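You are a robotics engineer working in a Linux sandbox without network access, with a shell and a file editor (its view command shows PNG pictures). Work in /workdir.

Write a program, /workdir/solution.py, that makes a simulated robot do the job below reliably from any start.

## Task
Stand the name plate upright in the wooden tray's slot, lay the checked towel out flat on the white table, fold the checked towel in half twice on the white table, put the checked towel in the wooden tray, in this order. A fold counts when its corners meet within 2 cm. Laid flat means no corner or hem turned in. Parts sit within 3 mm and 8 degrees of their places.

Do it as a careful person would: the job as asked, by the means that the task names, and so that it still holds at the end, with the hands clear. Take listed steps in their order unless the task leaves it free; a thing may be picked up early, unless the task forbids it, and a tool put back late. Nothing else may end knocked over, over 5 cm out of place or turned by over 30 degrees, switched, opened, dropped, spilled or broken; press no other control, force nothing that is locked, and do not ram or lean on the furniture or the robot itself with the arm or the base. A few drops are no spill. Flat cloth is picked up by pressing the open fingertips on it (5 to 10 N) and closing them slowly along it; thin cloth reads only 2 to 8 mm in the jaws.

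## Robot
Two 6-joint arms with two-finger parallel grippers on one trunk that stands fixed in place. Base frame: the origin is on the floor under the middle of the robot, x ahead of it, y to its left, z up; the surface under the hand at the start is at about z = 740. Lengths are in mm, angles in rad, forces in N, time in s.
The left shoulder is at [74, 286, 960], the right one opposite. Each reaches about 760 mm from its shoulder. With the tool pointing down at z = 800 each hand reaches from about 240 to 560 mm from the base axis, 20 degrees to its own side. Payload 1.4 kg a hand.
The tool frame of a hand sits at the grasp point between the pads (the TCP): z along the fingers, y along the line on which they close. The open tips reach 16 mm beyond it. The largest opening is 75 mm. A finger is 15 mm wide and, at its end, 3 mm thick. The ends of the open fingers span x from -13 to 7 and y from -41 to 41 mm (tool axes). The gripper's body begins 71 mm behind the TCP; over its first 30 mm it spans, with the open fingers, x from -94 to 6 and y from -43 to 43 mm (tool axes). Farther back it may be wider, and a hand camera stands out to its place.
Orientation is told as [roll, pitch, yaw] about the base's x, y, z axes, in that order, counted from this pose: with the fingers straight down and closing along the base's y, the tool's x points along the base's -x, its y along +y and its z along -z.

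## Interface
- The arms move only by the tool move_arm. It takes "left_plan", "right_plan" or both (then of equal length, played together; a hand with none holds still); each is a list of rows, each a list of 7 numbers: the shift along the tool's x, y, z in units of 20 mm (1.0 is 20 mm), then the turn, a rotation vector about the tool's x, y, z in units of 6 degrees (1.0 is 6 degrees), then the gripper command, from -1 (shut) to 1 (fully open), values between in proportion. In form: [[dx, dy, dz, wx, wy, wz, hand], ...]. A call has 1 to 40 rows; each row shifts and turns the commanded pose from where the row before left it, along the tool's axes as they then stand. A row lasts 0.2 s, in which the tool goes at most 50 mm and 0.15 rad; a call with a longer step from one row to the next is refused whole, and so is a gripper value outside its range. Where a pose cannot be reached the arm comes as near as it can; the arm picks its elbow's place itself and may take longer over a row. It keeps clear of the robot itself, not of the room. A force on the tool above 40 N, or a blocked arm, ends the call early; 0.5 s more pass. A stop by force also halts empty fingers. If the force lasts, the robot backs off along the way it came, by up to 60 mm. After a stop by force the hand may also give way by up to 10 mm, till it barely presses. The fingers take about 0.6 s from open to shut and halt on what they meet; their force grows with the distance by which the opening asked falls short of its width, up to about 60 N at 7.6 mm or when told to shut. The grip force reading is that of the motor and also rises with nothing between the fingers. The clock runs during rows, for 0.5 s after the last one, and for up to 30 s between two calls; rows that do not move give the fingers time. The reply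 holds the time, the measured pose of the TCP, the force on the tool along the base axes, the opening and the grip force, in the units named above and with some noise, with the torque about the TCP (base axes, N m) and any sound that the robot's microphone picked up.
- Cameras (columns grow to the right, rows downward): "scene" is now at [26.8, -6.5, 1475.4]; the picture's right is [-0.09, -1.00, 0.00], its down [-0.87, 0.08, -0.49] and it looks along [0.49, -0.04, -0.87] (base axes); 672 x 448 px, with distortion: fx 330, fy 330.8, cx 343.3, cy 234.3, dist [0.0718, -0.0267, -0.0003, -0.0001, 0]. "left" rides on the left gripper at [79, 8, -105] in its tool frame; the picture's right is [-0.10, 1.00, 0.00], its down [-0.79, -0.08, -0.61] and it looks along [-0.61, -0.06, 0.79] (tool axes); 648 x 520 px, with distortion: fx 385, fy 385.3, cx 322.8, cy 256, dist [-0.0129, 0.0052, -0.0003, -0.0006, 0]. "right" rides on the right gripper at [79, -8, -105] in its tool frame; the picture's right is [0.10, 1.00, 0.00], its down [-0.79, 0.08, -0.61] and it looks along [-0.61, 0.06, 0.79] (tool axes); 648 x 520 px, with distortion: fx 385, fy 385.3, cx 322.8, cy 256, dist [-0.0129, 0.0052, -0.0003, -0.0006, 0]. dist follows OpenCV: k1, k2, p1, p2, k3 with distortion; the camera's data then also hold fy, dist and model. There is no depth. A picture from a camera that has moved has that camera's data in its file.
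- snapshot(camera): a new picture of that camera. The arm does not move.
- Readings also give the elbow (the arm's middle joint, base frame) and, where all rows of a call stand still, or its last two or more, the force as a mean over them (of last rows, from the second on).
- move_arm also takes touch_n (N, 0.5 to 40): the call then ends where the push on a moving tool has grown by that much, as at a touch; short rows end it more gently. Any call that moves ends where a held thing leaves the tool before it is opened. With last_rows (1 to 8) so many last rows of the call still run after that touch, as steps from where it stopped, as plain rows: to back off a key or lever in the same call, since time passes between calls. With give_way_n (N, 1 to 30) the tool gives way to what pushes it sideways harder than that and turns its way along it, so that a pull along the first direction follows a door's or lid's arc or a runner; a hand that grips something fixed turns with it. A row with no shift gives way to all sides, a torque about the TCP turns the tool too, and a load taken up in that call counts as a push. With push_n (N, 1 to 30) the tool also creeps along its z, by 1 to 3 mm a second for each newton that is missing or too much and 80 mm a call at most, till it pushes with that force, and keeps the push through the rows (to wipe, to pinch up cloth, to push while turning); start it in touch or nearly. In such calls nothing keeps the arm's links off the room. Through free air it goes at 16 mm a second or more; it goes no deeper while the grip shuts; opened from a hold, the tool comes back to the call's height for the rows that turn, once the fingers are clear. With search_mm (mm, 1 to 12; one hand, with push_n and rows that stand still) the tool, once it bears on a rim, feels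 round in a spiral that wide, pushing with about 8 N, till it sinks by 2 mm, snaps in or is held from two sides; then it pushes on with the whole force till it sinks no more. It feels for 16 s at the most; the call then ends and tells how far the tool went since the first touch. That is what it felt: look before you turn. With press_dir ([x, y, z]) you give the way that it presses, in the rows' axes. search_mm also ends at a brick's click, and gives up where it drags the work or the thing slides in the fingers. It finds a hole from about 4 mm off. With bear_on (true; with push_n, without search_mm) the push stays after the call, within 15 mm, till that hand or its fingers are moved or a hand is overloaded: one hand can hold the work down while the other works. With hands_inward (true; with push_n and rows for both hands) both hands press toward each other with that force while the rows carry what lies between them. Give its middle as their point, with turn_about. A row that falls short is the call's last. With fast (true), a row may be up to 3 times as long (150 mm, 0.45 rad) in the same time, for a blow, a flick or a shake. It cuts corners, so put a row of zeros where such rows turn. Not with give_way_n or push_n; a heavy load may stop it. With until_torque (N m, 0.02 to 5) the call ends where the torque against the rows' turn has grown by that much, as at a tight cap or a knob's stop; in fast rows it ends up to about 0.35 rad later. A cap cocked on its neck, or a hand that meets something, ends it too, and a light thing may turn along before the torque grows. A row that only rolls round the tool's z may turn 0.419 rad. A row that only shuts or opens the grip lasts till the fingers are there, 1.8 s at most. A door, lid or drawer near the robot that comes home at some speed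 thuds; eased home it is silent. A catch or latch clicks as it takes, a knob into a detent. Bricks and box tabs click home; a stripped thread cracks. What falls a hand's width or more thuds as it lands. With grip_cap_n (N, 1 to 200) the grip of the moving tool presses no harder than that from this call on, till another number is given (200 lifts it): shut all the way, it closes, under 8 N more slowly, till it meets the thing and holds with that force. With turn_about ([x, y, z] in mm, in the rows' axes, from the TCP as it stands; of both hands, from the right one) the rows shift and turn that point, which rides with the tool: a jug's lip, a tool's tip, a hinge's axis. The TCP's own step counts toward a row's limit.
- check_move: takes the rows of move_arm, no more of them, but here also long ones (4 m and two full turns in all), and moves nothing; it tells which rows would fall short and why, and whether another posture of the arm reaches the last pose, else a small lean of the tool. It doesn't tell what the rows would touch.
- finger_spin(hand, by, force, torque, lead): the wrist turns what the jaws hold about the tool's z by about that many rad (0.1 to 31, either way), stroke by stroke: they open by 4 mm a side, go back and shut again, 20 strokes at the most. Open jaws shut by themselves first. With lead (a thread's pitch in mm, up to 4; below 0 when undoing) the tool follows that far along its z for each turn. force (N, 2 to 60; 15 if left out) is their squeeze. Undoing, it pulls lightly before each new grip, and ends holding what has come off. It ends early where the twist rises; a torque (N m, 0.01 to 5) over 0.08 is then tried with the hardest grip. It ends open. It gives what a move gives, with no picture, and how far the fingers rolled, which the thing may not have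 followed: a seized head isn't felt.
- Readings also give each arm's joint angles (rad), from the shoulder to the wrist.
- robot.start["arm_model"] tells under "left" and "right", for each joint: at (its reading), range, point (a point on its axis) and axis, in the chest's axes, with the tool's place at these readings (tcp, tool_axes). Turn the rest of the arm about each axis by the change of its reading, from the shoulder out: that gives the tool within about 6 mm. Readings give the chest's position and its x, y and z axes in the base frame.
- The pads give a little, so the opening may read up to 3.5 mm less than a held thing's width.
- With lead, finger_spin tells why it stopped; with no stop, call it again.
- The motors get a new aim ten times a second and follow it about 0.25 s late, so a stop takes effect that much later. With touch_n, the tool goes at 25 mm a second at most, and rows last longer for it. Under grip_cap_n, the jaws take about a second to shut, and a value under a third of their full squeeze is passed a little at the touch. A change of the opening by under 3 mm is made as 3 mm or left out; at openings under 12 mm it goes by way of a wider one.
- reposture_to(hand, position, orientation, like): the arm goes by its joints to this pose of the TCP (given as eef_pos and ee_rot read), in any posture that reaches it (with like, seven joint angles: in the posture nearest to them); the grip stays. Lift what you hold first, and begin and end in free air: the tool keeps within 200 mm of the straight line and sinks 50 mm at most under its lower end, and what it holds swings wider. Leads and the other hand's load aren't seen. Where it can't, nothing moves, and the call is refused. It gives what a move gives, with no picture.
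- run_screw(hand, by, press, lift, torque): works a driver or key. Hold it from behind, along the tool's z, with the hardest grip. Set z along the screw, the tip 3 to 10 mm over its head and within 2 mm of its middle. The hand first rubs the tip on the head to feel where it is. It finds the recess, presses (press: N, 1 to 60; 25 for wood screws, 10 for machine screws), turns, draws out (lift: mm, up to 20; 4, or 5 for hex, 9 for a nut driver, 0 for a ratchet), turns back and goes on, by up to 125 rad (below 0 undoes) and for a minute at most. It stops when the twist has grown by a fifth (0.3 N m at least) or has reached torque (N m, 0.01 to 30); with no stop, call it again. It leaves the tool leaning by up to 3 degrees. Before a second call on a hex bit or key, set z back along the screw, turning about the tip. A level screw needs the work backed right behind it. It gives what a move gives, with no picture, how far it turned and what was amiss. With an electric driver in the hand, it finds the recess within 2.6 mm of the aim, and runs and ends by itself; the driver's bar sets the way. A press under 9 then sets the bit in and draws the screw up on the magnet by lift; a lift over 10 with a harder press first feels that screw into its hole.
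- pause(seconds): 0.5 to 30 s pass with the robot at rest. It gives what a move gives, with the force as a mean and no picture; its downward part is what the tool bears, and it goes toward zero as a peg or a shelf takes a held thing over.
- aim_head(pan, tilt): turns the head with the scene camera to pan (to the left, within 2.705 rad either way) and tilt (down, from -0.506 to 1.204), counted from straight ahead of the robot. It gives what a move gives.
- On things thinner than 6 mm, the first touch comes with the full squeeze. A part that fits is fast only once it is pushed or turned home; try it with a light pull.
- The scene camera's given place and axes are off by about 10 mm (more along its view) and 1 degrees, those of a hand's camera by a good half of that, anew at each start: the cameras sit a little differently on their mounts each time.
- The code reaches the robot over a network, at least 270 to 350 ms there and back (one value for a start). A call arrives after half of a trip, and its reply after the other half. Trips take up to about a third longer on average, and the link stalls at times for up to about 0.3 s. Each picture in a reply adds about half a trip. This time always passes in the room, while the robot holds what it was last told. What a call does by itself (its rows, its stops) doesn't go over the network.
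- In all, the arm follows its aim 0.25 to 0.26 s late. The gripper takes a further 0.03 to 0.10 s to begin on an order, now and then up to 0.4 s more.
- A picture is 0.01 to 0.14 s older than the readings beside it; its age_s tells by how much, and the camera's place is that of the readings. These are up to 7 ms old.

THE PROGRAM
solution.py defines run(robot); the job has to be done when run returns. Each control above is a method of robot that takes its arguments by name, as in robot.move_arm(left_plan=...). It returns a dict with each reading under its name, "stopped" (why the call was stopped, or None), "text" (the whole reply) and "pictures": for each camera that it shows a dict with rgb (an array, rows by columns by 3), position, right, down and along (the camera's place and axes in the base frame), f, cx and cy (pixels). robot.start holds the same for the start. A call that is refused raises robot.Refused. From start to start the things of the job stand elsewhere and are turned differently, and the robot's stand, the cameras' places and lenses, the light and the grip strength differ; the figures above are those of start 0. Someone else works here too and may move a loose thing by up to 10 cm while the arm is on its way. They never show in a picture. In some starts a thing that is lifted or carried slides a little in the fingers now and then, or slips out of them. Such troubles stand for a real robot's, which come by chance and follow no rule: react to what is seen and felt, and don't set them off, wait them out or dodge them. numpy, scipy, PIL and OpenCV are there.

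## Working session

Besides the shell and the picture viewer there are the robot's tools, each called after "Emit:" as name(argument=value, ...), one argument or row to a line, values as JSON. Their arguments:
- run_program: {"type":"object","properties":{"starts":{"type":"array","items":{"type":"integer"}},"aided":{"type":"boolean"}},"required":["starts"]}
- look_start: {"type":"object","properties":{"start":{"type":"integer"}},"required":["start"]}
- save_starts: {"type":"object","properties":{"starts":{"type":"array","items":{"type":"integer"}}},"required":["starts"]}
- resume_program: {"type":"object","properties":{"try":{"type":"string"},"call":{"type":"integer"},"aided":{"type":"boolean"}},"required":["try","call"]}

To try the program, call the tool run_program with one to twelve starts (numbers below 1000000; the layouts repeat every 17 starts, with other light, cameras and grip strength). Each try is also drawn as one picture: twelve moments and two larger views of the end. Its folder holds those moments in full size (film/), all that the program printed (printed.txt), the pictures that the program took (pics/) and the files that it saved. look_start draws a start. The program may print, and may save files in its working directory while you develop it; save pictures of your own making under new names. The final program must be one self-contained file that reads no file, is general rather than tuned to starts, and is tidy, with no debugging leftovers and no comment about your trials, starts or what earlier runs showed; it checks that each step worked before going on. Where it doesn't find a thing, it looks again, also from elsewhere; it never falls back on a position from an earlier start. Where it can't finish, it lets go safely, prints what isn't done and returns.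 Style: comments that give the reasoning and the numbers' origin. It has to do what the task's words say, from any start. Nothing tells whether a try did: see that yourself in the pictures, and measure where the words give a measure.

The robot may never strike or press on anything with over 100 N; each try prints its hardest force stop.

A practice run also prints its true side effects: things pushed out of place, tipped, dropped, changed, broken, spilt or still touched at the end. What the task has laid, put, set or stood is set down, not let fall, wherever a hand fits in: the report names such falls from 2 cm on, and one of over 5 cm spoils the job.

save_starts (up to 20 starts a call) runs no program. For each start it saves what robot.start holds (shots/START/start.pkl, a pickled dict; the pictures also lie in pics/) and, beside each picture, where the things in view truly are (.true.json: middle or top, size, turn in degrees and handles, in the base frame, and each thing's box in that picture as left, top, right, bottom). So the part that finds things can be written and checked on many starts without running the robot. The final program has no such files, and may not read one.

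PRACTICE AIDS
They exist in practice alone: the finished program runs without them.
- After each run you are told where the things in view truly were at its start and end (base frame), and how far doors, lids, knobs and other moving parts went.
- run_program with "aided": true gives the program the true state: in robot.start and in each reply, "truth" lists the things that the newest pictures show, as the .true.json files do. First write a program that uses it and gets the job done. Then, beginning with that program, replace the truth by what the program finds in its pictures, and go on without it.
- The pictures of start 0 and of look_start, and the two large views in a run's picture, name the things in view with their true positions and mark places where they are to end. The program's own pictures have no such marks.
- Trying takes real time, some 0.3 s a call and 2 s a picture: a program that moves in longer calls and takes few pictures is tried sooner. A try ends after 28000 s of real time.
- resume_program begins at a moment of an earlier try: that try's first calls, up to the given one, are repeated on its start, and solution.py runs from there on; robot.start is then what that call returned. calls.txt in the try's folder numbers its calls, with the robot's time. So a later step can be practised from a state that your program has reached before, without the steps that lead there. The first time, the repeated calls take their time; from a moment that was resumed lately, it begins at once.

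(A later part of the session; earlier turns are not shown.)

```bash
cd /workdir && cat src/k_cloth.py src/m_fold.py
```

```text
# ---------------------------------------------------------------- handling cloth

PINCH_MM = 44.0          # narrower jaws raise too low a pleat to hold
HEM_GRIP = vec(14, 32)   # from the side and from the held hem: the sides then hang straight
LOW_Z = TABLE_Z + 15     # fingertips at the end of a lay-down
STRIP_Z = TABLE_Z + 45   # down to here the strip of cloth beyond the fingers hangs free
WIDE_SPAN = 260.0        # two grippers that face each other need this much

# Where to pinch, the heading along which the jaws are to close, and the heading toward the towel's middle.
Spot = namedtuple("Spot", "point closing inward")


class Lost(Exception):
    """The towel isn't in the hand, or not where it was seen: look again."""


class OutOfReach(Lost):
    """No pose of the hand gets to that spot."""


def both(angle):
    """A direction for the left hand and its mirror image for the right one."""
    return {hand: SIDE[hand] * np.radians(angle) for hand in HANDS}


def yaw_of(R):
    return heading(R[:, 1]) - np.pi / 2


def shifted(spot, shift):
    return spot._replace(point=spot.point + shift)


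def by_hand(spots):
    return dict(zip(HANDS, sorted(spots, key=lambda spot: -spot.point[1])))


def glide(start, end, high, low):
    """The way of a lay-down. It sinks at 45 degrees and then levels out, so that the hand outruns the cloth it pays out."""
    return [np.r_[start + s * (end - start), low + (high - low) * (1 - s) ** 1.4] for s in np.linspace(0, 1, 8)]


class ClothHands:
    """Pinches, stretches and lays down. The towel is stiff and keeps its creases. So the jaws close along
    its threads (a slanting crease turns a corner in), each hand turns with the cloth it holds, and cloth is
    always laid down trailing, which draws it flat."""

    def __init__(self, station):
        self.station, self.body = station, station.body
        self.holds = {}       # for each hand that holds cloth: the heading toward the towel's middle, counted from its yaw
        for arm in self.body.arm.values():
            arm.floor = self.floor

    def floor(self, points):
        """The height of the table, the tray, the name plate or the robot's stand, with some room round them."""
        stand = (points[..., 0] < 170) & (np.abs(points[..., 1]) < 420)
        points = into(self.station.tray, points)
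        tray, plate = (np.abs(points) < TRAY_HALF + 25).all(-1), (np.abs(points - (BOX_X, 0)) < (55, 75)).all(-1)
        return np.select([stand, plate, tray], [895, RIM_Z + 35, RIM_Z], TABLE_Z)

    def look(self):
        return self.station.look_at_table(self.holds)

    def room(self, half=TOWEL[0] / 2 + 40, wish=0.0):
        """The table's near and far x, and the y nearest to wish that has that much free table on both sides."""
        (near, right), (far, left) = self.station.table
        rim = out_of(self.station.tray, TRAY_HALF * SQUARE)[:, 1]
        right, left = (right, rim.min()) if self.station.near == "left" else (rim.max(), left)
        spare = min(half, (left - right) / 2)
        return near, far, float(np.clip(wish, right + spare, left - spare))

    def nearer_hand(self, point):
        return "left" if point[1] > 0 else "right"

    def azimuth(self, hand, point):
        return heading(point - self.body.arm[hand].base[:2])

    def pinch_pose(self, hand, spot, slew=20):
        """Of the two yaws that close the jaws that way, the one whose camera looks at the cloth, if the arm allows."""
        low, high = self.station.table
        wish = heading(along(spot.inward) + 0.3 * along(self.azimuth(hand, spot.point) - SIDE[hand] * 0.5))
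        yaw = wish + wrap(spot.closing + np.pi / 2 - wish, np.pi)
        if ((spot.point > low + 20) & (spot.point < high - 60)).all():
            for turn, off in ((0, 10), (np.pi, 10), (0, slew), (np.pi, slew)):
                pose = self.body.arm[hand].reach(at_height(spot.point, TABLE_Z), yaw + turn, 0.0, True, off)
                if pose is not None:
                    return pose
        raise OutOfReach("%s %s" % (hand, spot.point))

    def within_reach(self, spots):
        try:
            return all([self.pinch_pose(hand, spot) for hand, spot in spots.items()])
        except OutOfReach:
            return False

    def hover(self, poses, height, grip):
        self.body.move({h: (p + height * UP, R) for h, (p, R) in poses.items()}, by_joints=True, grip=grip)
        self.body.settle(poses)

    def peer(self, spots, height):
        """Each hand's own view of its spot from that height; backing off keeps the spot between the fingers."""
        poses = {}
        for hand, spot in spots.items():
            p, R = self.pinch_pose(hand, spot, 60)
            p, arm = p + height * UP, self.body.arm[hand]
            back = p - 0.6 * (height - 30) * along(yaw_of(R))
            poses[hand] = (back, R) if arm.fits(back, R, 0.05) else (p, R) if arm.fits(p, R, 0.03) else (
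                arm.reach(at_height(spot.point, TABLE_Z + height), yaw_of(R)))
            if poses[hand] is None:
                raise OutOfReach
        self.hover(poses, 0, 1.0)
        return {hand: Top(self.body.look(hand), self.station.table, self.station.tray) for hand in spots}

    def match(self, spots, top):
        """The scene camera is off by up to 20 mm, half the pattern's period. So each hand looks for the
        towel's outline from high up, and then for the checks round its spot. Returns the shifts and the close views."""
        shifts = dict.fromkeys(spots, vec(0, 0))
        for height, radius, reach in ((150, 240, 36), (30, 70, 14)):
            views = self.peer({h: shifted(spot, shifts[h]) for h, spot in spots.items()}, height)
            for hand, close in views.items():
                shifts[hand], likeness = top.offset(close, spots[hand].point, shifts[hand], radius, reach)
                if likeness < 0.76:
                    raise Lost
        return shifts, views

    def take(self, spots, top):
        shifts = self.match(spots, top)[0]
        self.pinch({hand: shifted(spot, shifts[hand]) for hand, spot in spots.items()})

    def press_depth(self, hand, p):
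        """The arm is the softer the farther it reaches."""
        return PRESS + 0.06 * max(norm((p - self.body.arm[hand].base)[:2]) - 420, -60)

    def level(self, hands):
        """Half a degree of roll puts all the load on one fingertip, which then only drags the cloth. The
        torque (0.15 N m or more) tells which one, so each hand rolls till it turns round."""
        body, sides = self.body, dict.fromkeys(hands, 0)
        for _ in range(5):
            goals = {}
            for hand, before in list(sides.items()):
                p, R = body.aim(hand)
                axis = unit(np.cross(UP, R[:, 1]))
                torque = axis @ body.now[hand + "_moment"]
                print("   level", hand[0], "%.2f" % torque)
                sides[hand] = side = np.sign(torque) * (abs(torque) > 0.08)
                if side:
                    axes = rot(np.radians(0.45 if side == -before else 0.9) * side * axis) @ R
                    goals[hand] = p + TIP * (R - axes)[:, 2], axes
                if side in (0, -before):
                    del sides[hand]
            if goals:
                body.move(goals, rest=int(bool(sides)))
            if not sides:
                return

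    def pinch(self, spots):
        """Presses the open fingertips on the cloth and closes them along it."""
        body = self.body
        poses = {hand: self.pinch_pose(hand, spot, 30) for hand, spot in spots.items()}
        self.hover(poses, np.clip(min(body.tip(hand)[2] for hand in spots) - TABLE_Z - 8, 22, 55), opening(PINCH_MM))
        body.move({h: [(p + 12 * UP, R), (p - self.press_depth(h, p) * UP, R)] for h, (p, R) in poses.items()}, step=9, rest=1)
        self.level(poses)
        felt = {h: (np.degrees(body.pose(h)[1][2, 1]), body.pose(h)[1][:, 0] @ body.now[h + "_moment"], body.tip(h)[2] - TABLE_Z, body.now[h + "_wrist_force"][2]) for h in poses}
        if body.jaws(poses, -1.0, rows=5):
            body.jaws(poses, -1.0, rows=2)          # a pleat that gives way can end the call early
        body.move({h: (p + 16 * UP, R) for h, (p, R) in poses.items()}, step=14)
        for hand, (p, R) in poses.items():
            dev_pinch(body, hand, poses[hand], felt[hand])
            if body.width(hand) > 0.5:
                self.holds[hand] = spots[hand].inward - yaw_of(R)
        if any(hand not in self.holds for hand in spots):
            raise Lost

    def inward(self, hand):
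        return yaw_of(self.body.aim(hand)[1]) + self.holds[hand]

    def carry(self, ways, step=30):
        """ways: for each hand a list of places for its fingertips, each with the heading that its cloth is to have there."""
        goals = {}
        for hand, way in ways.items():
            goals[hand] = [self.body.arm[hand].hold(tip, inward - self.holds[hand]) for tip, inward in way]
            if any(pose is None for pose in goals[hand]):
                raise Lost("no hold %s %s" % (hand, way))
        stopped = self.body.move(goals, step=step, by_joints=True)
        if stopped: print("STOP", stopped[:70], {h: self.body.tip(h).round() for h in ways})
        if stopped or any(self.body.width(hand) < 0.3 for hand in ways):
            raise Lost

    def carry_pair(self, way, span, inward, step=25):
        self.carry({h: [(middle + vec(0, SIDE[h] * span / 2, 0), inward[h]) for middle in way] for h in HANDS}, step)

    def stretch(self, middle, most, inward):
        """Lifts the towel, turns it square to the robot and moves the hands apart till it holds them back; returns that span."""
        body, ways = self.body, {}
        left, right = (body.tip(hand) for hand in HANDS)
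        span, turn = min(max(norm(left - right) - 15, WIDE_SPAN), most - 8), heading(left - right) - np.pi / 2
        for hand in HANDS:
            ways[hand] = [(s * middle + (1 - s) * (left + right) / 2 + SIDE[hand] * span / 2 * along(np.pi / 2 + share * turn),
                           self.inward(hand) if share == 1 else inward[hand] + share * turn) for s, share in ((0.25, 1), (0.65, 0.5), (1, 0))]
        self.carry(ways)
        while True:
            lag = sum(SIDE[h] * (body.aim(h)[0] - body.pose(h)[0])[1] for h in HANDS)
            if lag > 12 or span >= most:
                print("  span %.0f lag %.0f" % (span, lag))
                return span - np.clip(lag - 6, 0, 20)
            span = min(span + 22, most)
            self.carry_pair([middle], span, inward)

    def release(self, slides):
        """The fingertips open while they press on the table: that spreads the pleat again. Sliding
        meanwhile, they spread it to that side only."""
        body, lands, strokes, ups = self.body, {}, {}, {}
        for hand, slide in slides.items():
            p, R = body.aim(hand)
            p, R = body.arm[hand].reach(at_height(p + TIP * R[:, 2] + slide, TABLE_Z), yaw_of(R), 0.0, True, 40) or (p + slide, R)
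            del self.holds[hand]
            down = p - (self.press_depth(hand, p) - 6) * UP
            lands[hand], ups[hand] = [(p - slide + 8 * UP, R), (down - slide, R)], (p + 60 * UP, R)
            strokes[hand] = [(down - max(1 - s, 0) * slide, R, opening(min(s + 0.2, 1) * (PINCH_MM + 8)))
                             for s in np.linspace(0, 1.2, 7)]
        body.move(lands, step=9)
        body.play(strokes)
        body.move(ups, step=15)

    def let_go(self, hands):
        self.release(dict.fromkeys(hands, np.zeros(3)))

    def put_down(self):
        """Lowers whatever the hands still hold to the table and lets go; empty hands rise clear of it."""
        body = self.body
        self.holds = {hand: hold for hand, hold in self.holds.items() if body.width(hand) > 0.3}
        tips = {hand: body.tip(hand) for hand in self.holds}
        if any(tip[2] > STRIP_Z + 15 for tip in tips.values()):
            near, _, y = self.room()
            shift = vec(max(near + 140, 400), y, 0) - np.mean(list(tips.values()), 0)
            for hand, tip in tips.items():
                tips[hand] = [body.arm[hand].hold(at_height(tip + shift, z), yaw_of(body.aim(hand)[1]))
                              for z in (max(tip[2], 1000), STRIP_Z)]
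            body.move({hand: way for hand, way in tips.items() if all(way)}, step=25, by_joints=True)
        if self.holds:
            self.let_go(list(self.holds))
        low = {hand: body.pose(hand) for hand in HANDS if body.tip(hand)[2] < STRIP_Z}
        if low:
            self.hover(low, 50, 1.0)

    def fold_along(self, sheet, v, way, end, aside=0.0):
        """Both hands lift the towel by the line v mm from its hem 0-1 and lay it down, going away from
        the robot (way = 1) or toward it, with that line at x = end. The part that leads ends underneath."""
        frames = sheet.frames(vec((HEM_GRIP[0], v), (TOWEL[0] - HEM_GRIP[0], v)))
        self.take(by_hand(Spot(frame[:2], frame[2] + np.pi / 2, frame[2] + turn) for frame, turn in zip(frames, (0, np.pi))), sheet.top)
        y, hanging = self.room(wish=aside)[2], max(v, TOWEL[1] - v)
        span = self.stretch(vec(450, y, TABLE_Z + hanging + 25), TOWEL[0] - 16, both(-90))
        self.carry_pair(glide(vec(end - way * (hanging + 55), y), vec(end, y), TABLE_Z + hanging + 10, LOW_Z), span, both(-90))
        self.release(dict.fromkeys(HANDS, vec(way * PINCH_MM / 2, 0, 0)))


# ---------------------------------------------------------------- steps 3 and 4: folding, and into the tray

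FOLDED = {1: vec(437, 157), 2: vec(211, 157)}      # as measured: each fold's bend takes up a few mm
LAYER = 1.15             # the cloth's thickness, as felt
BITE = 24.0              # so much of the hems stands up between the jaws
GAP = 11.0               # the outer finger comes down this far beyond the hems


class Folding(ClothHands):
    """The first fold is made by lifting the towel by the fold line; the corners then miss by twice the pinch's
    error. A pinch doesn't take several layers surely, so from then on the towel is held by its hems."""

    def run(self, folds=0):
        for _ in range(10):
            try:
                if folds == 0:
                    self.fold_along(Flattening(self.station).run(), TOWEL[1] / 2, -1, max(self.room()[0] + 60, 340))
                else:
                    top, frame, size = self.packet(folds)
                    if frame is None:
                        folds = 0
                        continue
                    if folds == 2:
                        return self.stow(top, frame, size)
                    self.fold_across(top, frame, size)
                folds += 1
            except Lost as lost:
                blame(lost)
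                self.put_down()
        raise Trouble("the towel is not folded")

    def packet(self, folds):
        """The view, and the folded towel's frame (x along its length, toward the tray) and size; None for the
        frame if the size is wrong. Corners that miss by 20 mm make it 10 mm wider across the fold."""
        top = self.look()
        sheets = top.sheets()
        if not sheets:
            return top, None, None
        frame, size = sheets[0].outline()
        if size[0] < size[1]:
            frame, size = frame + (0, 0, np.pi / 2), size[::-1]
        toward = SIDE[self.station.near] * np.pi / 2
        frame[2] = toward + wrap(frame[2] - toward, np.pi)
        dev_fold(self.body, frame, size, sheets[0])
        return top, frame if (np.abs(size - FOLDED[folds]) < 16).all() else None, size

    def end_of(self, close, end, back, slack):
        """end is a frame in the middle of a short end of the folded towel, with x pointing outward. Returns it as
        a close view shows it, going by the outermost hem and by the far side, where the corners are."""
        far, half = -np.sign(np.sin(end[2])), FOLDED[1][1] / 2
        end = end + (0, 0, wrap(close.grain(out_of(end, (-25, far * 35))) - end[2], np.pi / 2))
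        box = close.extent(end, (-back, -half - slack), (slack + 15, half + slack))
        if box is None:
            raise Lost
        shift = vec(box[1, 0], box[int(far > 0), 1] - far * half)
        print("   end", shift, box.ravel(), np.degrees(end[2]).round(1))
        if np.abs(shift).max() > slack - 3:
            raise Lost
        return np.r_[out_of(end, shift), end[2]]

    def take_hems(self, hand, top, end, layers):
        """One finger pins all layers, the other comes along the table and turns their hems up against it.
        Returns where the pinning finger stood."""
        body, thick = self.body, layers * LAYER
        spot = Spot(end[:2], end[2], self.azimuth(hand, end[:2]) - SIDE[hand] * 0.3)
        shifts, views = self.match({hand: spot}, top)
        end = self.end_of(views[hand], end + np.r_[shifts[hand], 0], 60, 30)
        out = along(end[2])
        pin = np.r_[out_of(end, (-BITE, 0)), TABLE_Z + thick]
        p, upright = self.pinch_pose(hand, Spot(pin[:2], end[2], spot.inward), 10)

        def roll(width):         # the pinning finger stands on the stack, the other on the table
            return rot(np.arcsin(thick / (width + 3)) * np.cross(UP, out))

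        def pose(inner, R, width):
            return inner + width / 2 * R[:, 1] * np.sign(R[:, 1] @ out) - TIP * R[:, 2], R

        wide, R = BITE + GAP, roll(BITE + GAP) @ upright
        self.hover({hand: pose(pin, R, wide)}, 25, opening(wide))
        body.move({hand: [pose(pin + height * UP, R, wide) for height in (10, -self.press_depth(hand, p))]}, step=9, rest=1)
        self.level([hand])
        p, R = body.aim(hand)
        inner, R = p - pose(np.zeros(3), R, wide)[0], roll(BITE) @ roll(wide).T @ R
        if body.play({hand: [(*pose(inner, R, width), opening(width)) for width in np.r_[wide - 5:0:-5, 0, 0, 0]]}):
            body.jaws([hand], -1.0, rows=2)
        self.holds[hand] = end[2] + np.pi - yaw_of(upright)
        w0 = body.width(hand)
        self.carry({hand: [(pin + 20 * UP - 3 * out, end[2] + np.pi), (pin + 65 * UP - 25 * out, end[2] + np.pi)]}, step=14)
        close = Top(body.look(hand), self.station.table, self.station.tray)
        left = close.at(out_of(end, cells((-8, -10), (0, 10)) * RES)).mean()
        print("#%d hems %s w %.1f %.1f left %.2f roll %.1f" % (body.robot.n, hand[0], w0, body.width(hand), left, np.degrees(np.arcsin(abs(R[2, 1])))))
        dev_fold(body, end, vec(0, 0), None)
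        if left > 0.4:           # a layer stayed behind
            self.lay_hems(hand, [pin + 12 * UP], end[2] + np.pi, out)
            raise Lost
        return pin

    def lay_hems(self, hand, way, inward, out):
        """Ends that way low over the towel. Only the finger on the side out moves off, and the hems fall after it."""
        body = self.body
        self.carry({hand: [(tip, inward) for tip in way]}, step=15)
        body.look(hand)
        lag = (way[-1] - body.tip(hand)) * (1, 1, 0)
        print("   lag", way[-1] - body.tip(hand))
        p, R = body.aim(hand)
        body.play({hand: [(p + 0.7 * lag + width / 2 * out - min(width / 3, 6) * UP, R, opening(width + 4)) for width in range(0, 41, 8)]})
        del self.holds[hand]
        body.move({hand: (body.aim(hand)[0] + 65 * UP, R)}, step=15)

    def fold_across(self, top, frame, size):
        """Hangs the towel by one end and lays it down in a U. The held end lands the way it lay, which undoes the grip's creases."""
        hand, length = self.station.near, FOLDED[1][0] - BITE
        pin = self.take_hems(hand, top, np.r_[out_of(frame, (size[0] / 2, 0)), frame[2]], 2)
        near, _, y = self.room(85, SIDE[hand] * 130)
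        end = vec(max(near + 115, 380), y, SIDE[hand] * np.pi / 2)
        out, inward, home = along(end[2]), end[2] + np.pi, at_height(end, TABLE_Z)
        way = [pin + 130 * along(frame[2] + np.pi) + 300 * UP] + [home - back * out + (length + up) * UP for back, up in V.get('way', ((0, 25), (60, -25), (290, -215)))]
        self.carry({hand: [(tip, inward) for tip in way[:2]]}, step=25)
        self.body.jaws([hand], -1.0, rows=1, rest=3)
        dev_look(self.body, end)
        self.carry({hand: [(tip, inward) for tip in way[2:]]}, step=20)
        dev_look(self.body, end)

        def arc(end):
            goal = np.r_[out_of(end, (2 - BITE, 0)), TABLE_Z + 14]
            return [goal + (way[-1] - goal) * (1 - np.sin(a), 1 - np.sin(a), np.cos(a) ** 1.3) for a in np.linspace(0, 1.57, 8)]

        self.carry({hand: [(tip, inward) for tip in arc(end)[1:4]]}, step=17)
        close = Top(self.body.look(hand), self.station.table, self.station.tray)
        end = self.end_of(close, self.end_of(close, end, 55, 60), 55, 30)
        dev_fold(self.body, end, vec(0, 0), None)
        self.lay_hems(hand, arc(end)[4:], end[2] + np.pi, along(end[2]))

    def stow(self, top, frame, size):
        """The hand on the tray's side takes the four hems, turns the hanging towel lengthwise to the tray and lays it in."""
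        hand, tray = self.station.near, self.station.tray
        pin = self.take_hems(hand, top, np.r_[out_of(frame, (size[0] / 2, 0)), frame[2]], 4)
        hanging, inward = FOLDED[2][0] - BITE, frame[2] + np.pi
        way = glide(out_of(tray, (TRAY_HALF[0] + 5, 0)), out_of(tray, (-78, 0)), RIM_Z + hanging, TRAY_FLOOR + 14)
        above = pin + 110 * along(inward) + (hanging + 80) * UP
        self.carry({hand: [(above, inward), (way[0] + 50 * UP, tray[2])]}, step=20)
        self.lay_hems(hand, way, tray[2], -along(tray[2]))
        self.body.look(hand)
        self.look()
        dev_fold(self.body, tray, vec(0, 0), None)
```

```bash
cd /workdir && cat tmp/head.py tmp/eX.py tmp/eU.py; cat tools/v.sh; cat src/dev.py
```

```text
def take2(self, hand, top, end, layers, v=0.0, bite=24.0, gap=11.0, scoop=0.0, side=False):
    body, thick = self.body, layers * LAYER
    far=1 if side else -np.sign(np.sin(end[2]))
    spot = Spot(out_of(end,(0,far*v)), end[2], self.azimuth(hand, end[:2]) - SIDE[hand] * 0.3)
    shifts, views = self.match({hand: spot}, top); end=end + np.r_[shifts[hand], 0]
    if side:
        box=views[hand].extent(end,(-50,far*v-35),(30,far*v+35)); say('edge',box.ravel()); end[:2]=out_of(end,(box[1,0],0))
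    else: end = self.end_of(views[hand], end, 60, 30)
    out=along(end[2])
    pin = np.r_[out_of(end, (-bite, far*v)), TABLE_Z + thick]
    p, upright = self.pinch_pose(hand, Spot(pin[:2], end[2], spot.inward), 10)
    def roll(width): return rot(np.arcsin(thick / (width + 3)) * np.cross(UP, out))
    def pose(inner, R, width): return inner + width / 2 * R[:, 1] * np.sign(R[:, 1] @ out) - TIP * R[:, 2], R
    wide, R = bite + gap, roll(bite + gap) @ upright
    self.hover({hand: pose(pin, R, wide)}, 25, opening(wide)); d=self.press_depth(hand, p)
    body.move({hand: [pose(pin + height * UP, R, wide) for height in (10, -d)]}, step=9, rest=1)
    self.level([hand])
    p, R = body.aim(hand)
    inner, R = p - pose(np.zeros(3), R, wide)[0], roll(bite) @ roll(wide).T @ R
    self.holds[hand] = end[2] + np.pi - yaw_of(upright)
    if not scoop:
        if body.play({hand: [(*pose(inner, R, width), opening(width)) for width in np.r_[wide - 5:0:-5, 0, 0, 0]]}): body.jaws([hand], -1.0, rows=2)
    else:
        w=V.get('w1',15.0)
        body.play({hand: [(*pose(inner, R, width), opening(width)) for width in list(np.linspace(wide,w,5)[1:])+[w,w]]}); body.look(hand); say('w',body.width(hand))
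        y=R[:,1]*np.sign(R[:,1]@out); outer=inner+w*y; rows=[]
        for s in np.linspace(0,1,7)[1:]:
            A=rot(s*rad(scoop)*np.cross(UP,out))@R; y=A[:,1]*np.sign(A[:,1]@out)
            o=outer+min(1,1.5*s)*(d-V.get('rest',0))*UP-s*V.get('adv',10)*out
            rows.append((*pose(o-w*y,A,w),opening(w)))
        body.play({hand:rows}); body.look(hand)
        body.play({hand:[(*pose(o-width*y,A,width),opening(width)) for width in (w/2,0,0,0)]})
    say('closed',body.width(hand),body.tip(hand)-pin); body.look(hand)
    return pin,end,upright
def locate(self, hand, top, end):
    spot = Spot(end[:2], end[2], self.azimuth(hand, end[:2]) - SIDE[hand] * 0.3)
    shifts, views = self.match({hand: spot}, top)
    return self.end_of(views[hand], end + np.r_[shifts[hand], 0], 60, 30)
def lgrip(self, hand, end, layers, v=0.0, bite=24.0, gap=11.0, press=0.0, over=25):
    body, thick = self.body, layers * LAYER
    far=-np.sign(np.sin(end[2])); out=along(end[2])
    pin = np.r_[out_of(end, (-bite, far*v)), TABLE_Z + thick]
    p, upright = self.pinch_pose(hand, Spot(pin[:2], end[2], self.azimuth(hand, end[:2]) - SIDE[hand] * 0.3), 10)
    def roll(width): return rot(np.arcsin(thick / (width + 3)) * np.cross(UP, out))
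    def pose(inner, R, width): return inner + width / 2 * R[:, 1] * np.sign(R[:, 1] @ out) - TIP * R[:, 2], R
    wide, R = bite + gap, roll(bite + gap) @ upright
    self.hover({hand: pose(pin, R, wide)}, over, opening(wide)); d=self.press_depth(hand, p)+press
    body.move({hand: [pose(pin + height * UP, R, wide) for height in (10, -d)]}, step=9, rest=1)
    self.level([hand])
    p, R = body.aim(hand)
    inner, R = p - pose(np.zeros(3), R, wide)[0], roll(bite) @ roll(wide).T @ R
    self.holds[hand] = end[2] + np.pi - yaw_of(upright)
    if body.play({hand: [(*pose(inner, R, width), opening(width)) for width in np.r_[wide - 5:0:-5, 0, 0, 0]]}): body.jaws([hand], -1.0, rows=2)
    say('#%d closed'%body.robot.n,hand,v,body.width(hand),body.tip(hand)-pin); body.look(hand)
    return pin,upright
def drop(self,hand,pin,R,out,rise=40):
    b=self.body; p=pin+3*UP-TIP*R[:,2]
    b.play({hand:[(p,R,-1.0)]*2+[(p,R,opening(w)) for w in (10,20,30,30)]}); del self.holds[hand]
    b.move({hand:(p+rise*UP,R)},step=15); b.look(hand)
def spin(self,hand,frame,goal,yaw0,wide=70,press=-6,thick=4.6,at=(0,0),n=9):
    b=self.body; poses=[]
    for s in np.linspace(0,1,n):
        fr=frame+s*(goal-frame); pose=b.arm[hand].reach(at_height(out_of(fr,at),TABLE_Z+thick),yaw0+s*(goal[2]-frame[2]),0.0,True,0)
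        if pose is None: raise Lost('spin %s'%s)
        poses.append(pose)
    say('leans',[int(np.degrees(np.arccos(-R[2,2]))) for p,R in poses])
    self.hover({hand:poses[0]},40,opening(wide))
    p,R=poses[0]; b.move({hand:[(p+10*UP,R),(p-(self.press_depth(hand,p)+press)*UP,R)]},step=9,rest=1)
    self.level([hand]); fix=R.T@b.aim(hand)[1]
    st=b.move({hand:[(p-(self.press_depth(hand,p)+press)*UP,R@fix) for p,R in poses]},step=V.get('sstep',12),rest=1); say('spin',st,b.now[hand+'_moment']); b.look(hand)
    p,R=poses[-1]; b.move({hand:(p+60*UP,R)},step=12)
def pair_poses(mid,ang,span,lean):
    # ang: outward heading of the end
    out={}
    for h in HANDS:
        side=-SIDE[h]*along(ang+np.pi/2); R=tool_down(heading(-side),lean)
        out[h]=(mid+span/2*side-TIP*R[:,2],R)
    return out
def pair_go(f,way,span,lean,step=20,tilt=0):
    b=f.body; goals={h:[] for h in HANDS}
    for mid,ang in way:
        for t in np.radians(np.arange(0,70,5)):
            ps=pair_poses(mid,ang,span,lean); A=rot(t*along(ang+np.pi/2))
            ps={h:(p+TIP*R[:,2]-TIP*(A@R)[:,2],A@R) for h,(p,R) in ps.items()}
            if all(b.arm[h].fits(*ps[h],0.1) for h in HANDS): break
        else: raise Lost('pair %s'%mid)
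        if t: say('tilt',mid,np.degrees(t).round())
        for h in HANDS: goals[h].append(ps[h])
    st=b.move(goals,step=step)
    if st: say('STOP',st)
def pair_pinch(f,end,d,wide,span,lean,press=0):
    b=f.body; mid=np.r_[out_of(end,(-d,0)),TABLE_Z+2.3+3]
    ps=pair_poses(mid+50*UP,end[2],span+120,lean); f.hover(ps,0,opening(wide))
    ps=pair_poses(mid,end[2],span,lean)
    say('hover',b.move({h:(p+25*UP,R) for h,(p,R) in ps.items()},step=15,rest=1),[b.tip(h) for h in HANDS])
    b.move({h:[(p+10*UP,R),(p-(f.press_depth(h,p)+press)*UP,R)] for h,(p,R) in ps.items()},step=9,rest=1)
    f.level(HANDS); b.look('left'); b.look('right')
    if b.jaws(HANDS,-1.0,rows=6): b.jaws(HANDS,-1.0,rows=2)
    say('closed',[(b.width(h),b.tip(h)) for h in HANDS]); b.look('left'); b.look('right')
    for h in HANDS: f.holds[h]=0.0
    return mid
def pair_edge(f,end,bite,span,lean,gap=11.0):
    b=f.body; thick=2.3; out=along(end[2]); wide=bite+gap
    mid=np.r_[out_of(end,(-bite,0)),TABLE_Z+thick+6*np.sin(lean)]
    def roll(width): return rot(np.arcsin(thick / (width + 3)) * np.cross(UP, out))
    def pose(inner, R, width): return inner + width / 2 * R[:, 1] * np.sign(R[:, 1] @ out) - TIP * R[:, 2], R
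    f.hover(pair_poses(mid+50*UP+wide/2*out,end[2],span+120,lean),0,opening(wide))
    ps={h:(p+TIP*R[:,2],roll(wide)@R) for h,(p,R) in pair_poses(mid,end[2],span,lean).items()}
    say('hover',b.move({h:pose(p+25*UP,R,wide) for h,(p,R) in ps.items()},step=15,rest=1),[b.tip(h) for h in HANDS])
    b.move({h:[pose(p+z*UP,R,wide) for z in (10,-f.press_depth(h,p))] for h,(p,R) in ps.items()},step=9,rest=1)
    f.level(HANDS); b.look('left'); b.look('right'); rows={}
    for h in HANDS:
        p,R=b.aim(h); inner=p-pose(np.zeros(3),R,wide)[0]; R=roll(bite)@roll(wide).T@R
        rows[h]=[(*pose(inner,R,w),opening(w)) for w in np.r_[wide-6:0:-6,0,0,0]]; f.holds[h]=0.0
    if b.play(rows): b.jaws(HANDS,-1.0,rows=2)
    say('closed',[(b.width(h),b.tip(h)) for h in HANDS],mid); b.look('left'); b.look('right')
    return mid
def run(robot):
    r,s=resumed(robot,CAL); f=Folding(s); b=s.body; bite=V.get('bite',38); span=V.get('span',124); lean=rad(V.get('lean',30))
    try:
        e0=vec(301,18,rad(161)); end=np.r_[out_of(e0,(3,-14)),e0[2]]
        mid=pair_edge(f,end,bite,span,lean); dev_fold(b,end,vec(0,0),None); span-=V.get('less',4)
        L=437-bite; A=np.pi; x0=V.get('x0',330); drag=V.get('drag',50)
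        pair_go(f,[(mid+20*UP,end[2]),(mid+70*UP+vec(20,0,0),end[2])],span,lean,12); b.look('left'); b.look('right'); say([b.width(h) for h in HANDS])
        pair_go(f,[(vec(420,0,950),A),(vec(400,0,740+L+25),A),(vec(x0-drag,0,740+L+25),A)],span,lean); b.jaws(HANDS,-1.0,rows=1,rest=4); dev_look(b,vec(0,0,0))
        high=vec(x0+225,0,740+L-215)
        pair_go(f,[(vec(x0-drag,0,740+L),A),(vec(x0+40,0,740+L-35),A),(high,A)],span,lean,15); dev_look(b,vec(0,0,0))
        c=np.array(r.thing('checked towel')['own_corners']); low=c[np.argsort(c[:,2])[:2]].mean(0); say('low',low)
        goal=vec(low[0]+V.get('short',17),low[1]-78,740+8)
        arc=[(goal + (high - goal) * (1 - np.sin(a), 1 - np.sin(a), np.cos(a) ** 1.3),A) for a in np.linspace(0, 1.57, 8)]
        pair_go(f,arc[:6],span,lean,15); b.look('left'); b.look('right')
        pair_go(f,arc[6:],span,lean,15); dev_look(b,vec(0,0,0)); b.look('left'); b.look('right'); say('tips',goal,[b.tip(h) for h in HANDS])
        b.play({h:[(b.aim(h)[0]+vec(-w/2,0,0),b.aim(h)[1],opening(w+4)) for w in (0,10,20,30,40,40)] for h in HANDS}); f.holds={}
        b.move({h:(b.aim(h)[0]+vec(0,SIDE[h]*20,70),b.aim(h)[1]) for h in HANDS},step=15); b.look('left'); b.look('right')
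        f.packet(2)
    except Exception as e: blame(e); say('not done', repr(e))
    say(V,''.join(l for l in open('log.txt') if 'offset' not in l and 'level' not in l)[-2500:])
def run(robot):
    r,s=resumed(robot,CAL); f=Folding(s); b=s.body; hand='right'; bite=V.get('bite',24); tray=s.tray; v=V.get('v',0)
    try:
        top=f.look(); frame=top.sheets()[0].outline()[0]; frame[2]=-np.pi/2+wrap(frame[2],np.pi/2)
        end=np.r_[out_of(frame,(78,0)),frame[2]]
        spot=Spot(end[:2],end[2],0.3); shifts,views=f.match({hand:spot},top); end[:2]+=shifts[hand]
        box=views[hand].extent(end,(-50,v-35),(30,v+35)); say('edge',box.ravel()); end[:2]=out_of(end,(box[1,0],0)); dev_fold(b,end,vec(0,0),None)
        pin,up=lgrip(f,hand,end,4,v,bite,press=V.get('press',0)); dev_fold(b,end,vec(0,0),None)
        h=V.get('h',75); roll=V.get('roll',30); x=tray[0]+v
        def P(y,z,ro,x=x): 
            R=tool_down(0,0,rad(ro)); return vec(x,y,z)-TIP*R[:,2],R
        b.move({hand:[P(pin[1],755,0,pin[0]),P(pin[1]-10,740+h*0.7,roll*0.5,pin[0]),P(pin[1]-35,740+h,roll)]},step=12); b.look(hand); dev_fold(b,tray,vec(0,0),None); say('w',b.width(hand))
        stop=tray[1]-78+bite/2-V.get('more',5)
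        b.move({hand:[P(tray[1]+70,740+h,roll)]},step=12); b.look(hand); dev_look(b,tray)
        b.move({hand:[P(tray[1]-10,740+h*0.7,roll),P(stop,770,roll*0.7)]},step=12); b.look(hand); dev_fold(b,tray,vec(0,0),None)
        b.move({hand:[P(stop,752,5)]},step=9,rest=1)
        b.play({hand:[(*P(stop-w/2+3,750,5),opening(w+3)) for w in (0,8,16,24,32,32)]}); del f.holds[hand]
        b.move({hand:(b.aim(hand)[0]+90*UP,b.aim(hand)[1])},step=15); b.look(hand); f.look(); dev_fold(b,tray,vec(0,0),None)
    except Exception as e: blame(e); say('not done', repr(e))
    say(V,''.join(l for l in open('log.txt') if 'offset' not in l and 'level' not in l)[-2500:])
#!/bin/bash
# v.sh CAL "k=v" [script letter]
cd /workdir; (cat tmp/cal$1.py; echo "V=dict($2)"; cat tmp/head.py tmp/e$3.py) > exp.py; tools/build.sh; python -c "import solution"


# ---- development aids
import time as _time, pickle as _pickle
np.set_printoptions(precision=1, suppress=True, linewidth=220)
rad = np.radians
import builtins as _b
say = _b.print
if __name__ == '<run_path>':
    def print(*a, **k):
        with open('log.txt', 'a') as f: _b.print(*a, **k, file=f)


class Spy:
    def __init__(self, robot, verbose=True):
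        self._r = robot; self.start = robot.start; self.Refused = robot.Refused; self.n = 0; self.truth = robot.start.get('truth'); self.v = verbose
        self.log = []
        self.last = robot.start

    def __getattr__(self, name):
        f = getattr(self._r, name)
        def call(**k):
            t0 = _time.time()
            r = f(**k); self.n += 1
            if r.get('truth'): self.truth = r['truth']
            if 'left_eef_pos' in r: self.last = r
            if name == 'snapshot':
                rec = dict(pic=r['pictures'][k['camera']], truth=r.get('truth'), cam=k['camera'], state={a: b for a, b in self.last.items() if a not in ('pictures', 'text', 'truth', 'arm_model')})
                rec['pic'] = dict(rec['pic']); rec['png'] = cv2.imencode('.png', rec['pic'].pop('rgb')[:, :, ::-1])[1].tobytes()
                _pickle.dump(rec, open('s%03d_%s.pkl' % (self.n, k['camera']), 'wb'))
                if self.v: print('#%d snap %s' % (self.n, k['camera']))
            elif name == 'move_arm' and self.v:
                s = ''
                for h in HANDS:
                    if h + '_plan' in k:
                        s += ' %s n%d p%s r%s F%s w%.1f g%.0f' % (h[0], len(k[h + '_plan']), np.array(r[h + '_eef_pos']), np.degrees(r[h + '_ee_rot']), np.array(r[h + '_wrist_force']), r[h + '_grip_width'], r[h + '_grip_force'])
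                extra = [l for l in r['text'].split('\n') if not l.startswith(('stopped', 'time', 'left_', 'right_', 'left joints', 'right joints', 'chest', 'head'))]
                print('#%d t%.1f%s %s %s real %.1f' % (self.n, r['time'], s, (r['stopped'] or '')[:90], extra or '', _time.time() - t0))
            return r
        return call

    def thing(self, name):
        for t in self.truth or []:
            if t['name'] == name: return t


def dev_pinch(body, h, pose, felt=(0, 0, 0, 0)):
    t = body.robot.thing('checked towel'); p = pose[0] + TIP * pose[1][:, 2]
    d = np.linalg.norm(np.array(t['own_corners'])[:, :2] - p[:2], axis=1) if t else np.zeros(1)
    print('#%d %s %d,%d y%d w%.1f c%d d%.0f r%.1f M%.2f z%.0f F%.0f' % (body.robot.n, h[0], p[0], p[1], np.degrees(wrap(heading(pose[1][:, 1]) - np.pi / 2)), body.width(h), d.argmin(), d.min(), *felt))


def dev_state(body, sheets):
    t = body.robot.thing('checked towel'); s = sheets[0] if sheets else None
    print('#%d t%.0f open %s' % (body.robot.n, body.now['time'], t and '%s(%s)' % (t['lies_open'], ','.join('%d' % (c[2] - 741) for c in t['own_corners']))), [len(x.members) for x in sheets[:3]],
          s and '%s faults %d slack %.0f' % (' '.join('%.2f' % c.flaw for c in s.corners), s.faults().sum(), s.slack()))
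    if body.now['time'] > LIMIT: raise Trouble('time')


def dev_fold(body, frame, seen, sheet):
    t = body.robot.thing('checked towel'); c = np.array(t['own_corners']) if t else np.zeros((4, 3))
    print('#%d t%.0f FOLD' % (body.robot.n, body.now['time']), frame[:2].round(), np.degrees(frame[2]).round(), seen.round(), sheet and len(sheet.members), 'true',
          ' '.join('%d,%d,%d' % (*into(frame, q), q[2] - 741) for q in c), 'gaps', [int(norm(c[a] - c[b])) for a, b in ((0, 1), (2, 3), (0, 3), (1, 2), (0, 2), (1, 3))])


LIMIT = 1e9


def resumed(robot, cal):
    r = Spy(robot, False); s = Station.__new__(Station); b = s.body = Body.__new__(Body); s.robot = b.robot = r
    b.now = r.pause(seconds=0.5); A = np.array
    b.arm = {h: Arm(ARM_MODEL[h], A(b.now["chest position"], float)) for h in HANDS}
    for h in HANDS: b.arm[h].error = A(cal['error'][h])
    b.grip = {h: 1.0 if b.width(h) > 60 else opening(b.width(h)) if b.width(h) > 8 else -1.0 for h in HANDS}
    b.told = {h: b.reading(h) for h in HANDS}
    b.mount = {c: A(m) for c, m in cal['mount'].items()}; b.seat = {h: (A(p), A(R)) for h, (p, R) in cal['seat'].items()}
    s.tray, s.table, s.near = A(cal['tray']), tuple(A(cal['table'])), 'right'
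    save_cal(s)
    return r, s


def save_cal(s):
    _pickle.dump((s.tray, s.body.mount, {h: s.body.arm[h].error for h in HANDS}, s.table), open('cal.pkl', 'wb'))


def blame(e):
    import traceback
    print(type(e).__name__, ' '.join('%s:%d' % (x.name, x.lineno) for x in traceback.extract_tb(e.__traceback__)[1:]), e)


ARM_MODEL = {'left': {'at': [0.77405, 0.30491, 0.0, 1.56032, 1.27357, 1.57446, 0.77004], 'range': [[-2.58309, 3.01942], [-1.53589, 2.05949], [0.0, 0.0], [0.03491, 3.05433], [-1.53589, 1.53589], [0.03491, 3.10669], [-2.05949, 2.05949]], 'point': [[60.0, 300.0, -40.9], [74.3, 286.0, 0.0], [74.3, 286.0, 0.0], [131.0, 230.6, 251.8], [311.1, 54.5, 238.1], [339.5, 26.8, 164.2], [311.4, 54.4, 128.8]], 'axis': [[0.0, 0.0, -1.0], [0.6991, 0.715, 0.0], [0.0, 0.0, 0.0], [0.6991, 0.715, 0.0], [0.6991, 0.715, 0.0], [0.715, -0.6991, 0.0028], [-0.0046, -0.0007, 1.0]], 'slides': [False, False, False, False, False, False, False], 'tcp': [268.0, 54.7, -2.4], 'tool_axes': [[-1.0, 0.004, -0.0046], [0.004, 1.0, 0.0007], [0.0046, 0.0007, -1.0]]}, 'right': {'at': [0.46565, 0.14364, 0.0, 1.60727, 1.38876, 1.56661, 0.46408], 'range': [[-2.58309, 3.01942], [-1.53589, 2.05949], [0.0, 0.0], [0.03491, 3.05433], [-1.53589, 1.53589], [0.03491, 3.10669], [-2.05949, 2.05949]], 'point': [[60.0, -300.0, -40.9], [77.9, -291.0, 0.0], [77.9, -291.0, 0.0], [111.6, -274.0, 261.3], [336.6, -161.0, 276.4], [372.0, -143.2, 202.5], [336.7, -160.8, 167.1]], 'axis': [[0.0, 0.0, 1.0], [-0.4491, 0.8935, 0.0], [0.0, 0.0, 0.0], [-0.4491, 0.8935, 0.0], [-0.4491, 0.8935, 0.0], [-0.8935, -0.4491, -0.0021], [0.0, 0.0046, -1.0]], 'slides': [False, False, False, False, False, False, False], 'tcp': [292.7, -160.2, 36.1], 'tool_axes': [[-1.0, -0.0016, 0.0], [-0.0016, 1.0, 0.0046], [0.0, 0.0046, -1.0]]}}


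V = {}


def dev_look(body, frame):
    body.look('scene'); dev_fold(body, frame, vec(0, 0), None)
```

```bash
cd /workdir && cat src/l_flat.py
```

```text
# ---------------------------------------------------------------- step 2: laying the towel flat

HEM_SPAN = WIDE_SPAN + 30        # with room to open the jaws


def corner_spot(frame, toward):
    """The grip at a corner, for the one of its two hems that runs more nearly toward that heading."""
    axis = int(np.sin(toward - frame[2] - np.pi / 4) > 0)
    return Spot(out_of(frame, np.roll(HEM_GRIP, axis)), frame[2] + np.pi / 2 * (1 - axis), frame[2] + np.pi / 4)


def clean_corners(sheets):
    return [corner.frame for sheet in sheets for corner in sheet.corners if corner.flaw < CLEAN]


def hem_spots(sheet, k, insets):
    """The two grips on the hem that starts at corner k, and how far apart they are on the cloth.
    A flap that is turned in may reach 30 mm farther than it shows."""
    first, last = HEM_GRIP[0] + insets + 30 * (insets > 0)
    span = TOWEL[k % 2] - first - last
    frames = sheet.frames(out_of(CORNERS[k], vec((first, HEM_GRIP[1]), (first + span, HEM_GRIP[1])))) + (0, 0, CORNERS[k][2])
    return [Spot(frame[:2], frame[2] + np.pi / 2, frame[2] + turn) for frame, turn in zip(frames, (np.pi / 4, 3 * np.pi / 4))], span


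class Flattening(ClothHands):
    """Looks, does what helps most, and looks again."""

    def run(self):
        self.before, self.stalls, fetched = np.inf, 0, False       # before: the faults before the last pass
        self.cornered = set()                                      # the hands whose last grip was on a true corner
        for _ in range(30):
            top = self.look()
            sheets = top.sheets()
            dev_state(self.body, sheets)
            try:
                if not top.cloth.any():
                    raise Lost
                if sheets and self.stalls < 2 and (result := self.improve(sheets, fetched)):
                    if result == "flat":
                        return sheets[0]
                else:
                    self.before, self.stalls = np.inf, 0
                    self.open_up(top, sheets, fetched)
                fetched = False
            except OutOfReach as lost:
                blame(lost)
                self.put_down()
                self.stalls += fetched
                fetched = True
                self.fetch(self.look())
            except Lost as lost:
                blame(lost)
                self.put_down()
                self.stalls += 1
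        raise Trouble("the towel does not lie flat")

    def improve(self, sheets, fetched):
        """One step with a towel that shows some of a hem: returns "flat", "tried", or None if there is too little."""
        sheet, near = sheets[0], self.room()[0]
        faults, before, self.before = sheet.faults().sum(), self.before, np.inf
        flawed = {k for k in range(4) if sheet.corners[k].flaw > CLEAN}
        if faults <= 6:
            for k in sorted(flawed | {sheet.white_corner(), (sheet.white_corner() + 2) % 4}):
                state = self.brush(sheet, k)
                if state != "open":
                    self.turn_over(sheet, k - k % 2) if state == "tucked" else self.hem_pass(sheet, k - k % 2, vec(0, 0))
                    return "tried"
            if faults <= 1 + len(flawed) and sheet.slack() < 12:
                if min(corner.frame[0] for corner in sheet.corners) < near:
                    raise OutOfReach
                return "flat"
        options = []
        for part in sheets[:2]:
            for k in (0, 2):
                insets = part.insets(k)
                spots, span = hem_spots(part, k, insets)
                run = spots[1].point - spots[0].point
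                if min(span, norm(run)) >= HEM_SPAN and abs(run[0]) < 1.4 * abs(run[1]):
                    reached = self.within_reach(by_hand(spots))
                    if reached or not fetched:
                        options.append((span + 50 * reached - 0.1 * spots[0].point[0], part, k, insets))
        if not options:
            return None
        _, part, k, insets = max(options, key=lambda option: option[0])
        print("  hem", k, insets)
        stalled = faults > 0.75 * before
        if stalled and part is sheet and not insets.any():
            self.turn_over(sheet, 2 - k)
        else:
            self.stalls = self.stalls + 1 if stalled else self.stalls * (before == np.inf)
            self.hem_pass(part, k, insets)
            self.before = faults
        return "tried"

    def fetch(self, top):
        """Drags the towel within better reach, or back from over the table's edge. Fingertips that only press leave no crease."""
        if not top.cloth.any():
            return
        points, (near, _, y) = top.inner(1), self.room()
        middle, front = points.mean(0), points[:, 0].min()
        shift = vec(near + 35 - front if front < near + 8 else max(415 - middle[0], max(near - 30, 245) - front), y - middle[1])
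        shift[1] *= min(1, 40 / abs(shift[1] + 1e-9)) if top.share() < 0.45 and abs(shift[1]) < 330 else 1
        print("  fetch", shift)
        point = points[np.linalg.norm(points - middle - 50 * unit(shift), axis=1).argmin()]
        hand = self.nearer_hand(point + shift / 2)
        try:
            poses = [self.pinch_pose(hand, Spot(place, self.azimuth(hand, point) + np.pi / 2, self.azimuth(hand, point)), 60)
                     for place in (point, point + shift)]
        except OutOfReach:
            return
        self.hover({hand: poses[0]}, 60, opening(60))
        self.body.move({hand: [(p - (self.press_depth(hand, p) - 6) * UP, R) for p, R in poses] +
                        [(poses[1][0] + 60 * UP, poses[1][1])]}, step=12)

    def inspect(self, hand, top, point, inward):
        """Looks closely at an end of the towel. Returns the frame of an open corner there, the close view, and the
        shift from the scene view to it; frame and shift are None where they don't show."""
        close = self.peer({hand: Spot(point, self.azimuth(hand, point) + np.pi / 2, inward)}, 70)[hand]
        frames = [frame for frame in clean_corners(close.sheets()) if norm(out_of(frame, (28, 28)) - point) < 60]
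        shift, likeness = top.offset(close, point, vec(0, 0), 70, 18)
        return min(frames, key=lambda frame: norm(frame[:2] - point), default=None), close, shift if likeness > 0.6 else None

    def take_end(self, hand, top, ends):
        """Pinches the first of these ends that proves to be an open corner, or else the first within reach."""
        plain = None
        for end in ends:
            point = top.within(end, 40)
            inward = heading(point - end)
            try:
                frame, close, shift = self.inspect(hand, top, point, inward)
            except OutOfReach:
                continue
            if frame is not None:       # the hem whose grip turns the wrist least
                ahead = self.azimuth(hand, point) - SIDE[hand] * 0.3
                print("  corner")
                self.cornered.add(hand)
                return self.pinch({hand: corner_spot(frame, ahead if np.cos(ahead - frame[2] - np.pi / 4) > 0 else ahead + np.pi)})
            if plain is None and shift is not None:
                plain = Spot(point + shift, inward + wrap(close.grain(point + shift) - inward, np.pi / 2), inward)
        if plain is None:
            raise OutOfReach
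        if not self.within_reach({hand: plain}):
            plain = plain._replace(closing=plain.closing + np.pi / 2)
        self.cornered.discard(hand)
        self.pinch({hand: plain})

    def open_up(self, top, sheets, fetched):
        """From a heap to a roughly spread towel. It hangs from one corner and is laid down toward that
        hand's side; the other hand takes the end that trails, which is a corner or near one."""
        hand, other = OTHER[self.station.near], self.station.near
        middle, side = top.inner(1).mean(0), SIDE[hand]
        if middle[0] > 475 and not fetched:
            raise OutOfReach
        corners = sorted((frame[:2] for frame in clean_corners(sheets)), key=lambda tip: -side * tip[1])
        self.take_end(hand, top, (corners + top.ends(lambda points: np.linalg.norm(points - middle, axis=1), 3))[:4])
        x = max(self.room()[0] + 130, 400)
        way = glide(vec(x, -side * 40), vec(x, side * 460), TABLE_Z + 515, LOW_Z)[:5]
        self.carry({hand: [(at_height(self.body.tip(hand), 900), self.inward(hand))] +
                    [(tip, -side * np.pi / 2) for tip in [way[0] + 15 * UP] + way[1:]]})
        for last in (False, True):
            top = self.look()
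            dev_state(self.body, top.sheets())
            try:
                if not top.cloth.any():
                    raise Lost
                self.take_end(other, top, top.ends(lambda points: -side * points[:, 1], 1))
                break
            except Lost:
                if last:
                    raise
                self.hover({other: self.body.pose(other)}, 50, 1.0)
        self.spread()
        for _ in range(3):
            if not self.swap():
                break
            self.spread()
        self.let_go(list(self.holds))

    def spread(self):
        """Stretches what the two hands hold and lays it down so that the free side, which comes out best, is the near one."""
        near, _, y = self.room(norm(TOWEL) / 2 + 15)
        span, end = self.stretch(vec(430, y, 1060), 500, both(-90)), max(near + 330, 565)
        self.carry_pair(glide(vec(end - 335, y), vec(end, y), 1050, TABLE_Z + 35), span, both(-90))

    def swap(self):
        """The spread towel shows further corners. One hand takes such a corner instead of what it holds, if that
        brings the two nearer to holding the ends of a long hem. Returns whether one did."""
        top, options = self.look(), []
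        sheets = top.sheets()
        dev_state(self.body, sheets)
        for frame in clean_corners(sheets):
            for hand in HANDS:
                kept = self.body.tip(OTHER[hand])
                off, run = sorted(into(frame, kept))
                on_hem = -70 < off < 110
                # Seen from a corner, the next one is 290 mm off along a short hem and 400 along a long one.
                long = run > (340 if OTHER[hand] in self.cornered else 260)
                spot = corner_spot(frame, heading(kept[:2] - frame[:2]))
                if ((long if on_hem else hand not in self.cornered and run > 220) and SIDE[hand] * (frame[1] - kept[1]) > 60
                        and self.within_reach({hand: spot})):
                    options.append(((hand not in self.cornered, on_hem * run), hand, frame))
        if not options:
            return False
        _, hand, seen = max(options, key=lambda option: option[0])
        print("  swap", hand, _, self.cornered)
        self.let_go([hand])
        frame, _, shift = self.inspect(hand, top, out_of(seen, (28, 28)), seen[2] + np.pi / 4)
        if frame is None and shift is None:
            return False
        frame = seen + np.r_[shift, 0] if frame is None else frame
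        self.pinch({hand: corner_spot(frame, heading(self.body.tip(OTHER[hand])[:2] - frame[:2]))})
        self.cornered.add(hand)
        return True

    def hem_pass(self, sheet, k, insets):
        """Lifts the towel by a long hem, so that whatever is turned in can fall open, and lays it down with the
        same face up: going away from the robot (way = 1) if that is the far hem."""
        spots, span = hem_spots(sheet, k, insets)
        hands = by_hand(spots)
        self.take(hands, sheet.top)
        near, far, y = self.room()
        way = 1 if hands["left"] is spots[1] else -1
        inward, y = both(-90 - 45 * way), y + way * (insets[0] - insets[1]) / 2
        high = TABLE_Z + 17 + min(np.hypot(TOWEL[1] - HEM_GRIP[1], insets.max()), 380)
        span = self.stretch(vec(450, y, high + 15), span + 12, inward)
        end = max(near + 275, 525) if way > 0 else max(near + 80, 325)
        start = end - 330 if way > 0 else min(far - 60, 700)
        self.carry_pair(glide(vec(start, y), vec(end, y), high, STRIP_Z), span, inward)
        self.set_down(vec(way, 0, 0))

    def set_down(self, out):
        """Lets go of a hem. The strip beyond the fingers hangs along them, so they swing
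        outward first: it then lands pointing outward instead of being tucked under."""
        body, goals = self.body, {}
        for hand in self.holds:
            p, R = body.aim(hand)
            tips = p + TIP * R[:, 2], at_height(p + TIP * R[:, 2] + 13 * out, LOW_Z)
            for tilt in np.radians((35, 25, 15)):
                axes = rot(tilt * np.cross(out, UP)) @ tool_down(yaw_of(R))
                poses = [(tip - TIP * axes[:, 2], axes) for tip in tips]
                if hand not in goals and all(body.arm[hand].fits(*pose) for pose in poses):
                    goals[hand] = poses
        if goals:
            body.move(goals, step=20, by_joints=True)
        self.release(dict.fromkeys(HANDS, 32 * out))

    def brush(self, sheet, k):
        """Looks closely at corner k. A small flap is too light to fall open, so the shut fingers stroke it
        outward and press it down. Returns "open", "brushed" or, if that didn't help, "tucked" (under)."""
        frame, body = sheet.corners[k].frame, self.body
        inward = frame[2] + np.pi / 4
        spot = Spot(out_of(frame, (16, 16)), inward, inward)
        hand = self.nearer_hand(spot.point - sheet.place(TOWEL / 2))
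        shifts, views = self.match({hand: spot}, sheet.top)
        before = sheet.tip_ink(k, views[hand], shifts[hand])
        if before > 0.45:
            return "open"
        p, R = self.pinch_pose(hand, shifted(spot, shifts[hand] - 10 * along(inward)[:2]), 60)
        inside = p + 65 * along(inward)
        body.move({hand: (inside + 45 * UP, R)}, grip=-1.0, rest=1)
        body.move({hand: [(inside + 5 * UP, R), (p + 5 * UP, R), (p - 10 * UP, R), (p + 30 * UP, R)]}, step=9)
        close = self.peer({hand: shifted(spot, shifts[hand])}, 30)[hand]
        after = sheet.tip_ink(k, close, sheet.top.offset(close, spot.point, shifts[hand], 70, 14)[0])
        return "tucked" if after < min(before + 0.15, 0.35) else "brushed"

    def turn_over(self, sheet, hem):
        """What is tucked under stays so however the towel is laid down. A fold off the middle brings the
        underside of that hem into the open, 100 mm wide; a pass from there leaves the towel turned over."""
        near = self.room()[0]
        way = 1 if sheet.place(vec(TOWEL[0] / 2, hem * TOWEL[1] / 2))[0] > sheet.place(TOWEL / 2)[0] else -1
        print("  turn over", hem, way)
        self.fold_along(sheet, TOWEL[1] / 2 + 50 * (1 - hem), way, max(near + 225, 490) if way > 0 else max(near + 50, 310))
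        top = self.look()
        reds = top.reds()
        sheets = top.sheets(reds[way * reds[:, 0] < (way * reds[:, 0]).min() + 70]) if len(reds) else []
        dev_state(self.body, sheets)
        if not sheets:
            raise Lost
        sheet = sheets[0]
        hem = min((0, 2), key=lambda k: np.abs(sheet.on_cloth[:, 1] - k * TOWEL[1] / 2).mean())
        insets = sheet.insets(hem)
        for k in range(2):
            if insets[k] <= 3 * CHECK and (sheet.corners[hem + k].flaw > CLEAN or hem + k == sheet.white_corner()):
                self.brush(sheet, hem + k)
                insets[k] = 0
        if hem_spots(sheet, hem, insets)[1] >= HEM_SPAN:
            self.hem_pass(sheet, hem, insets)
```

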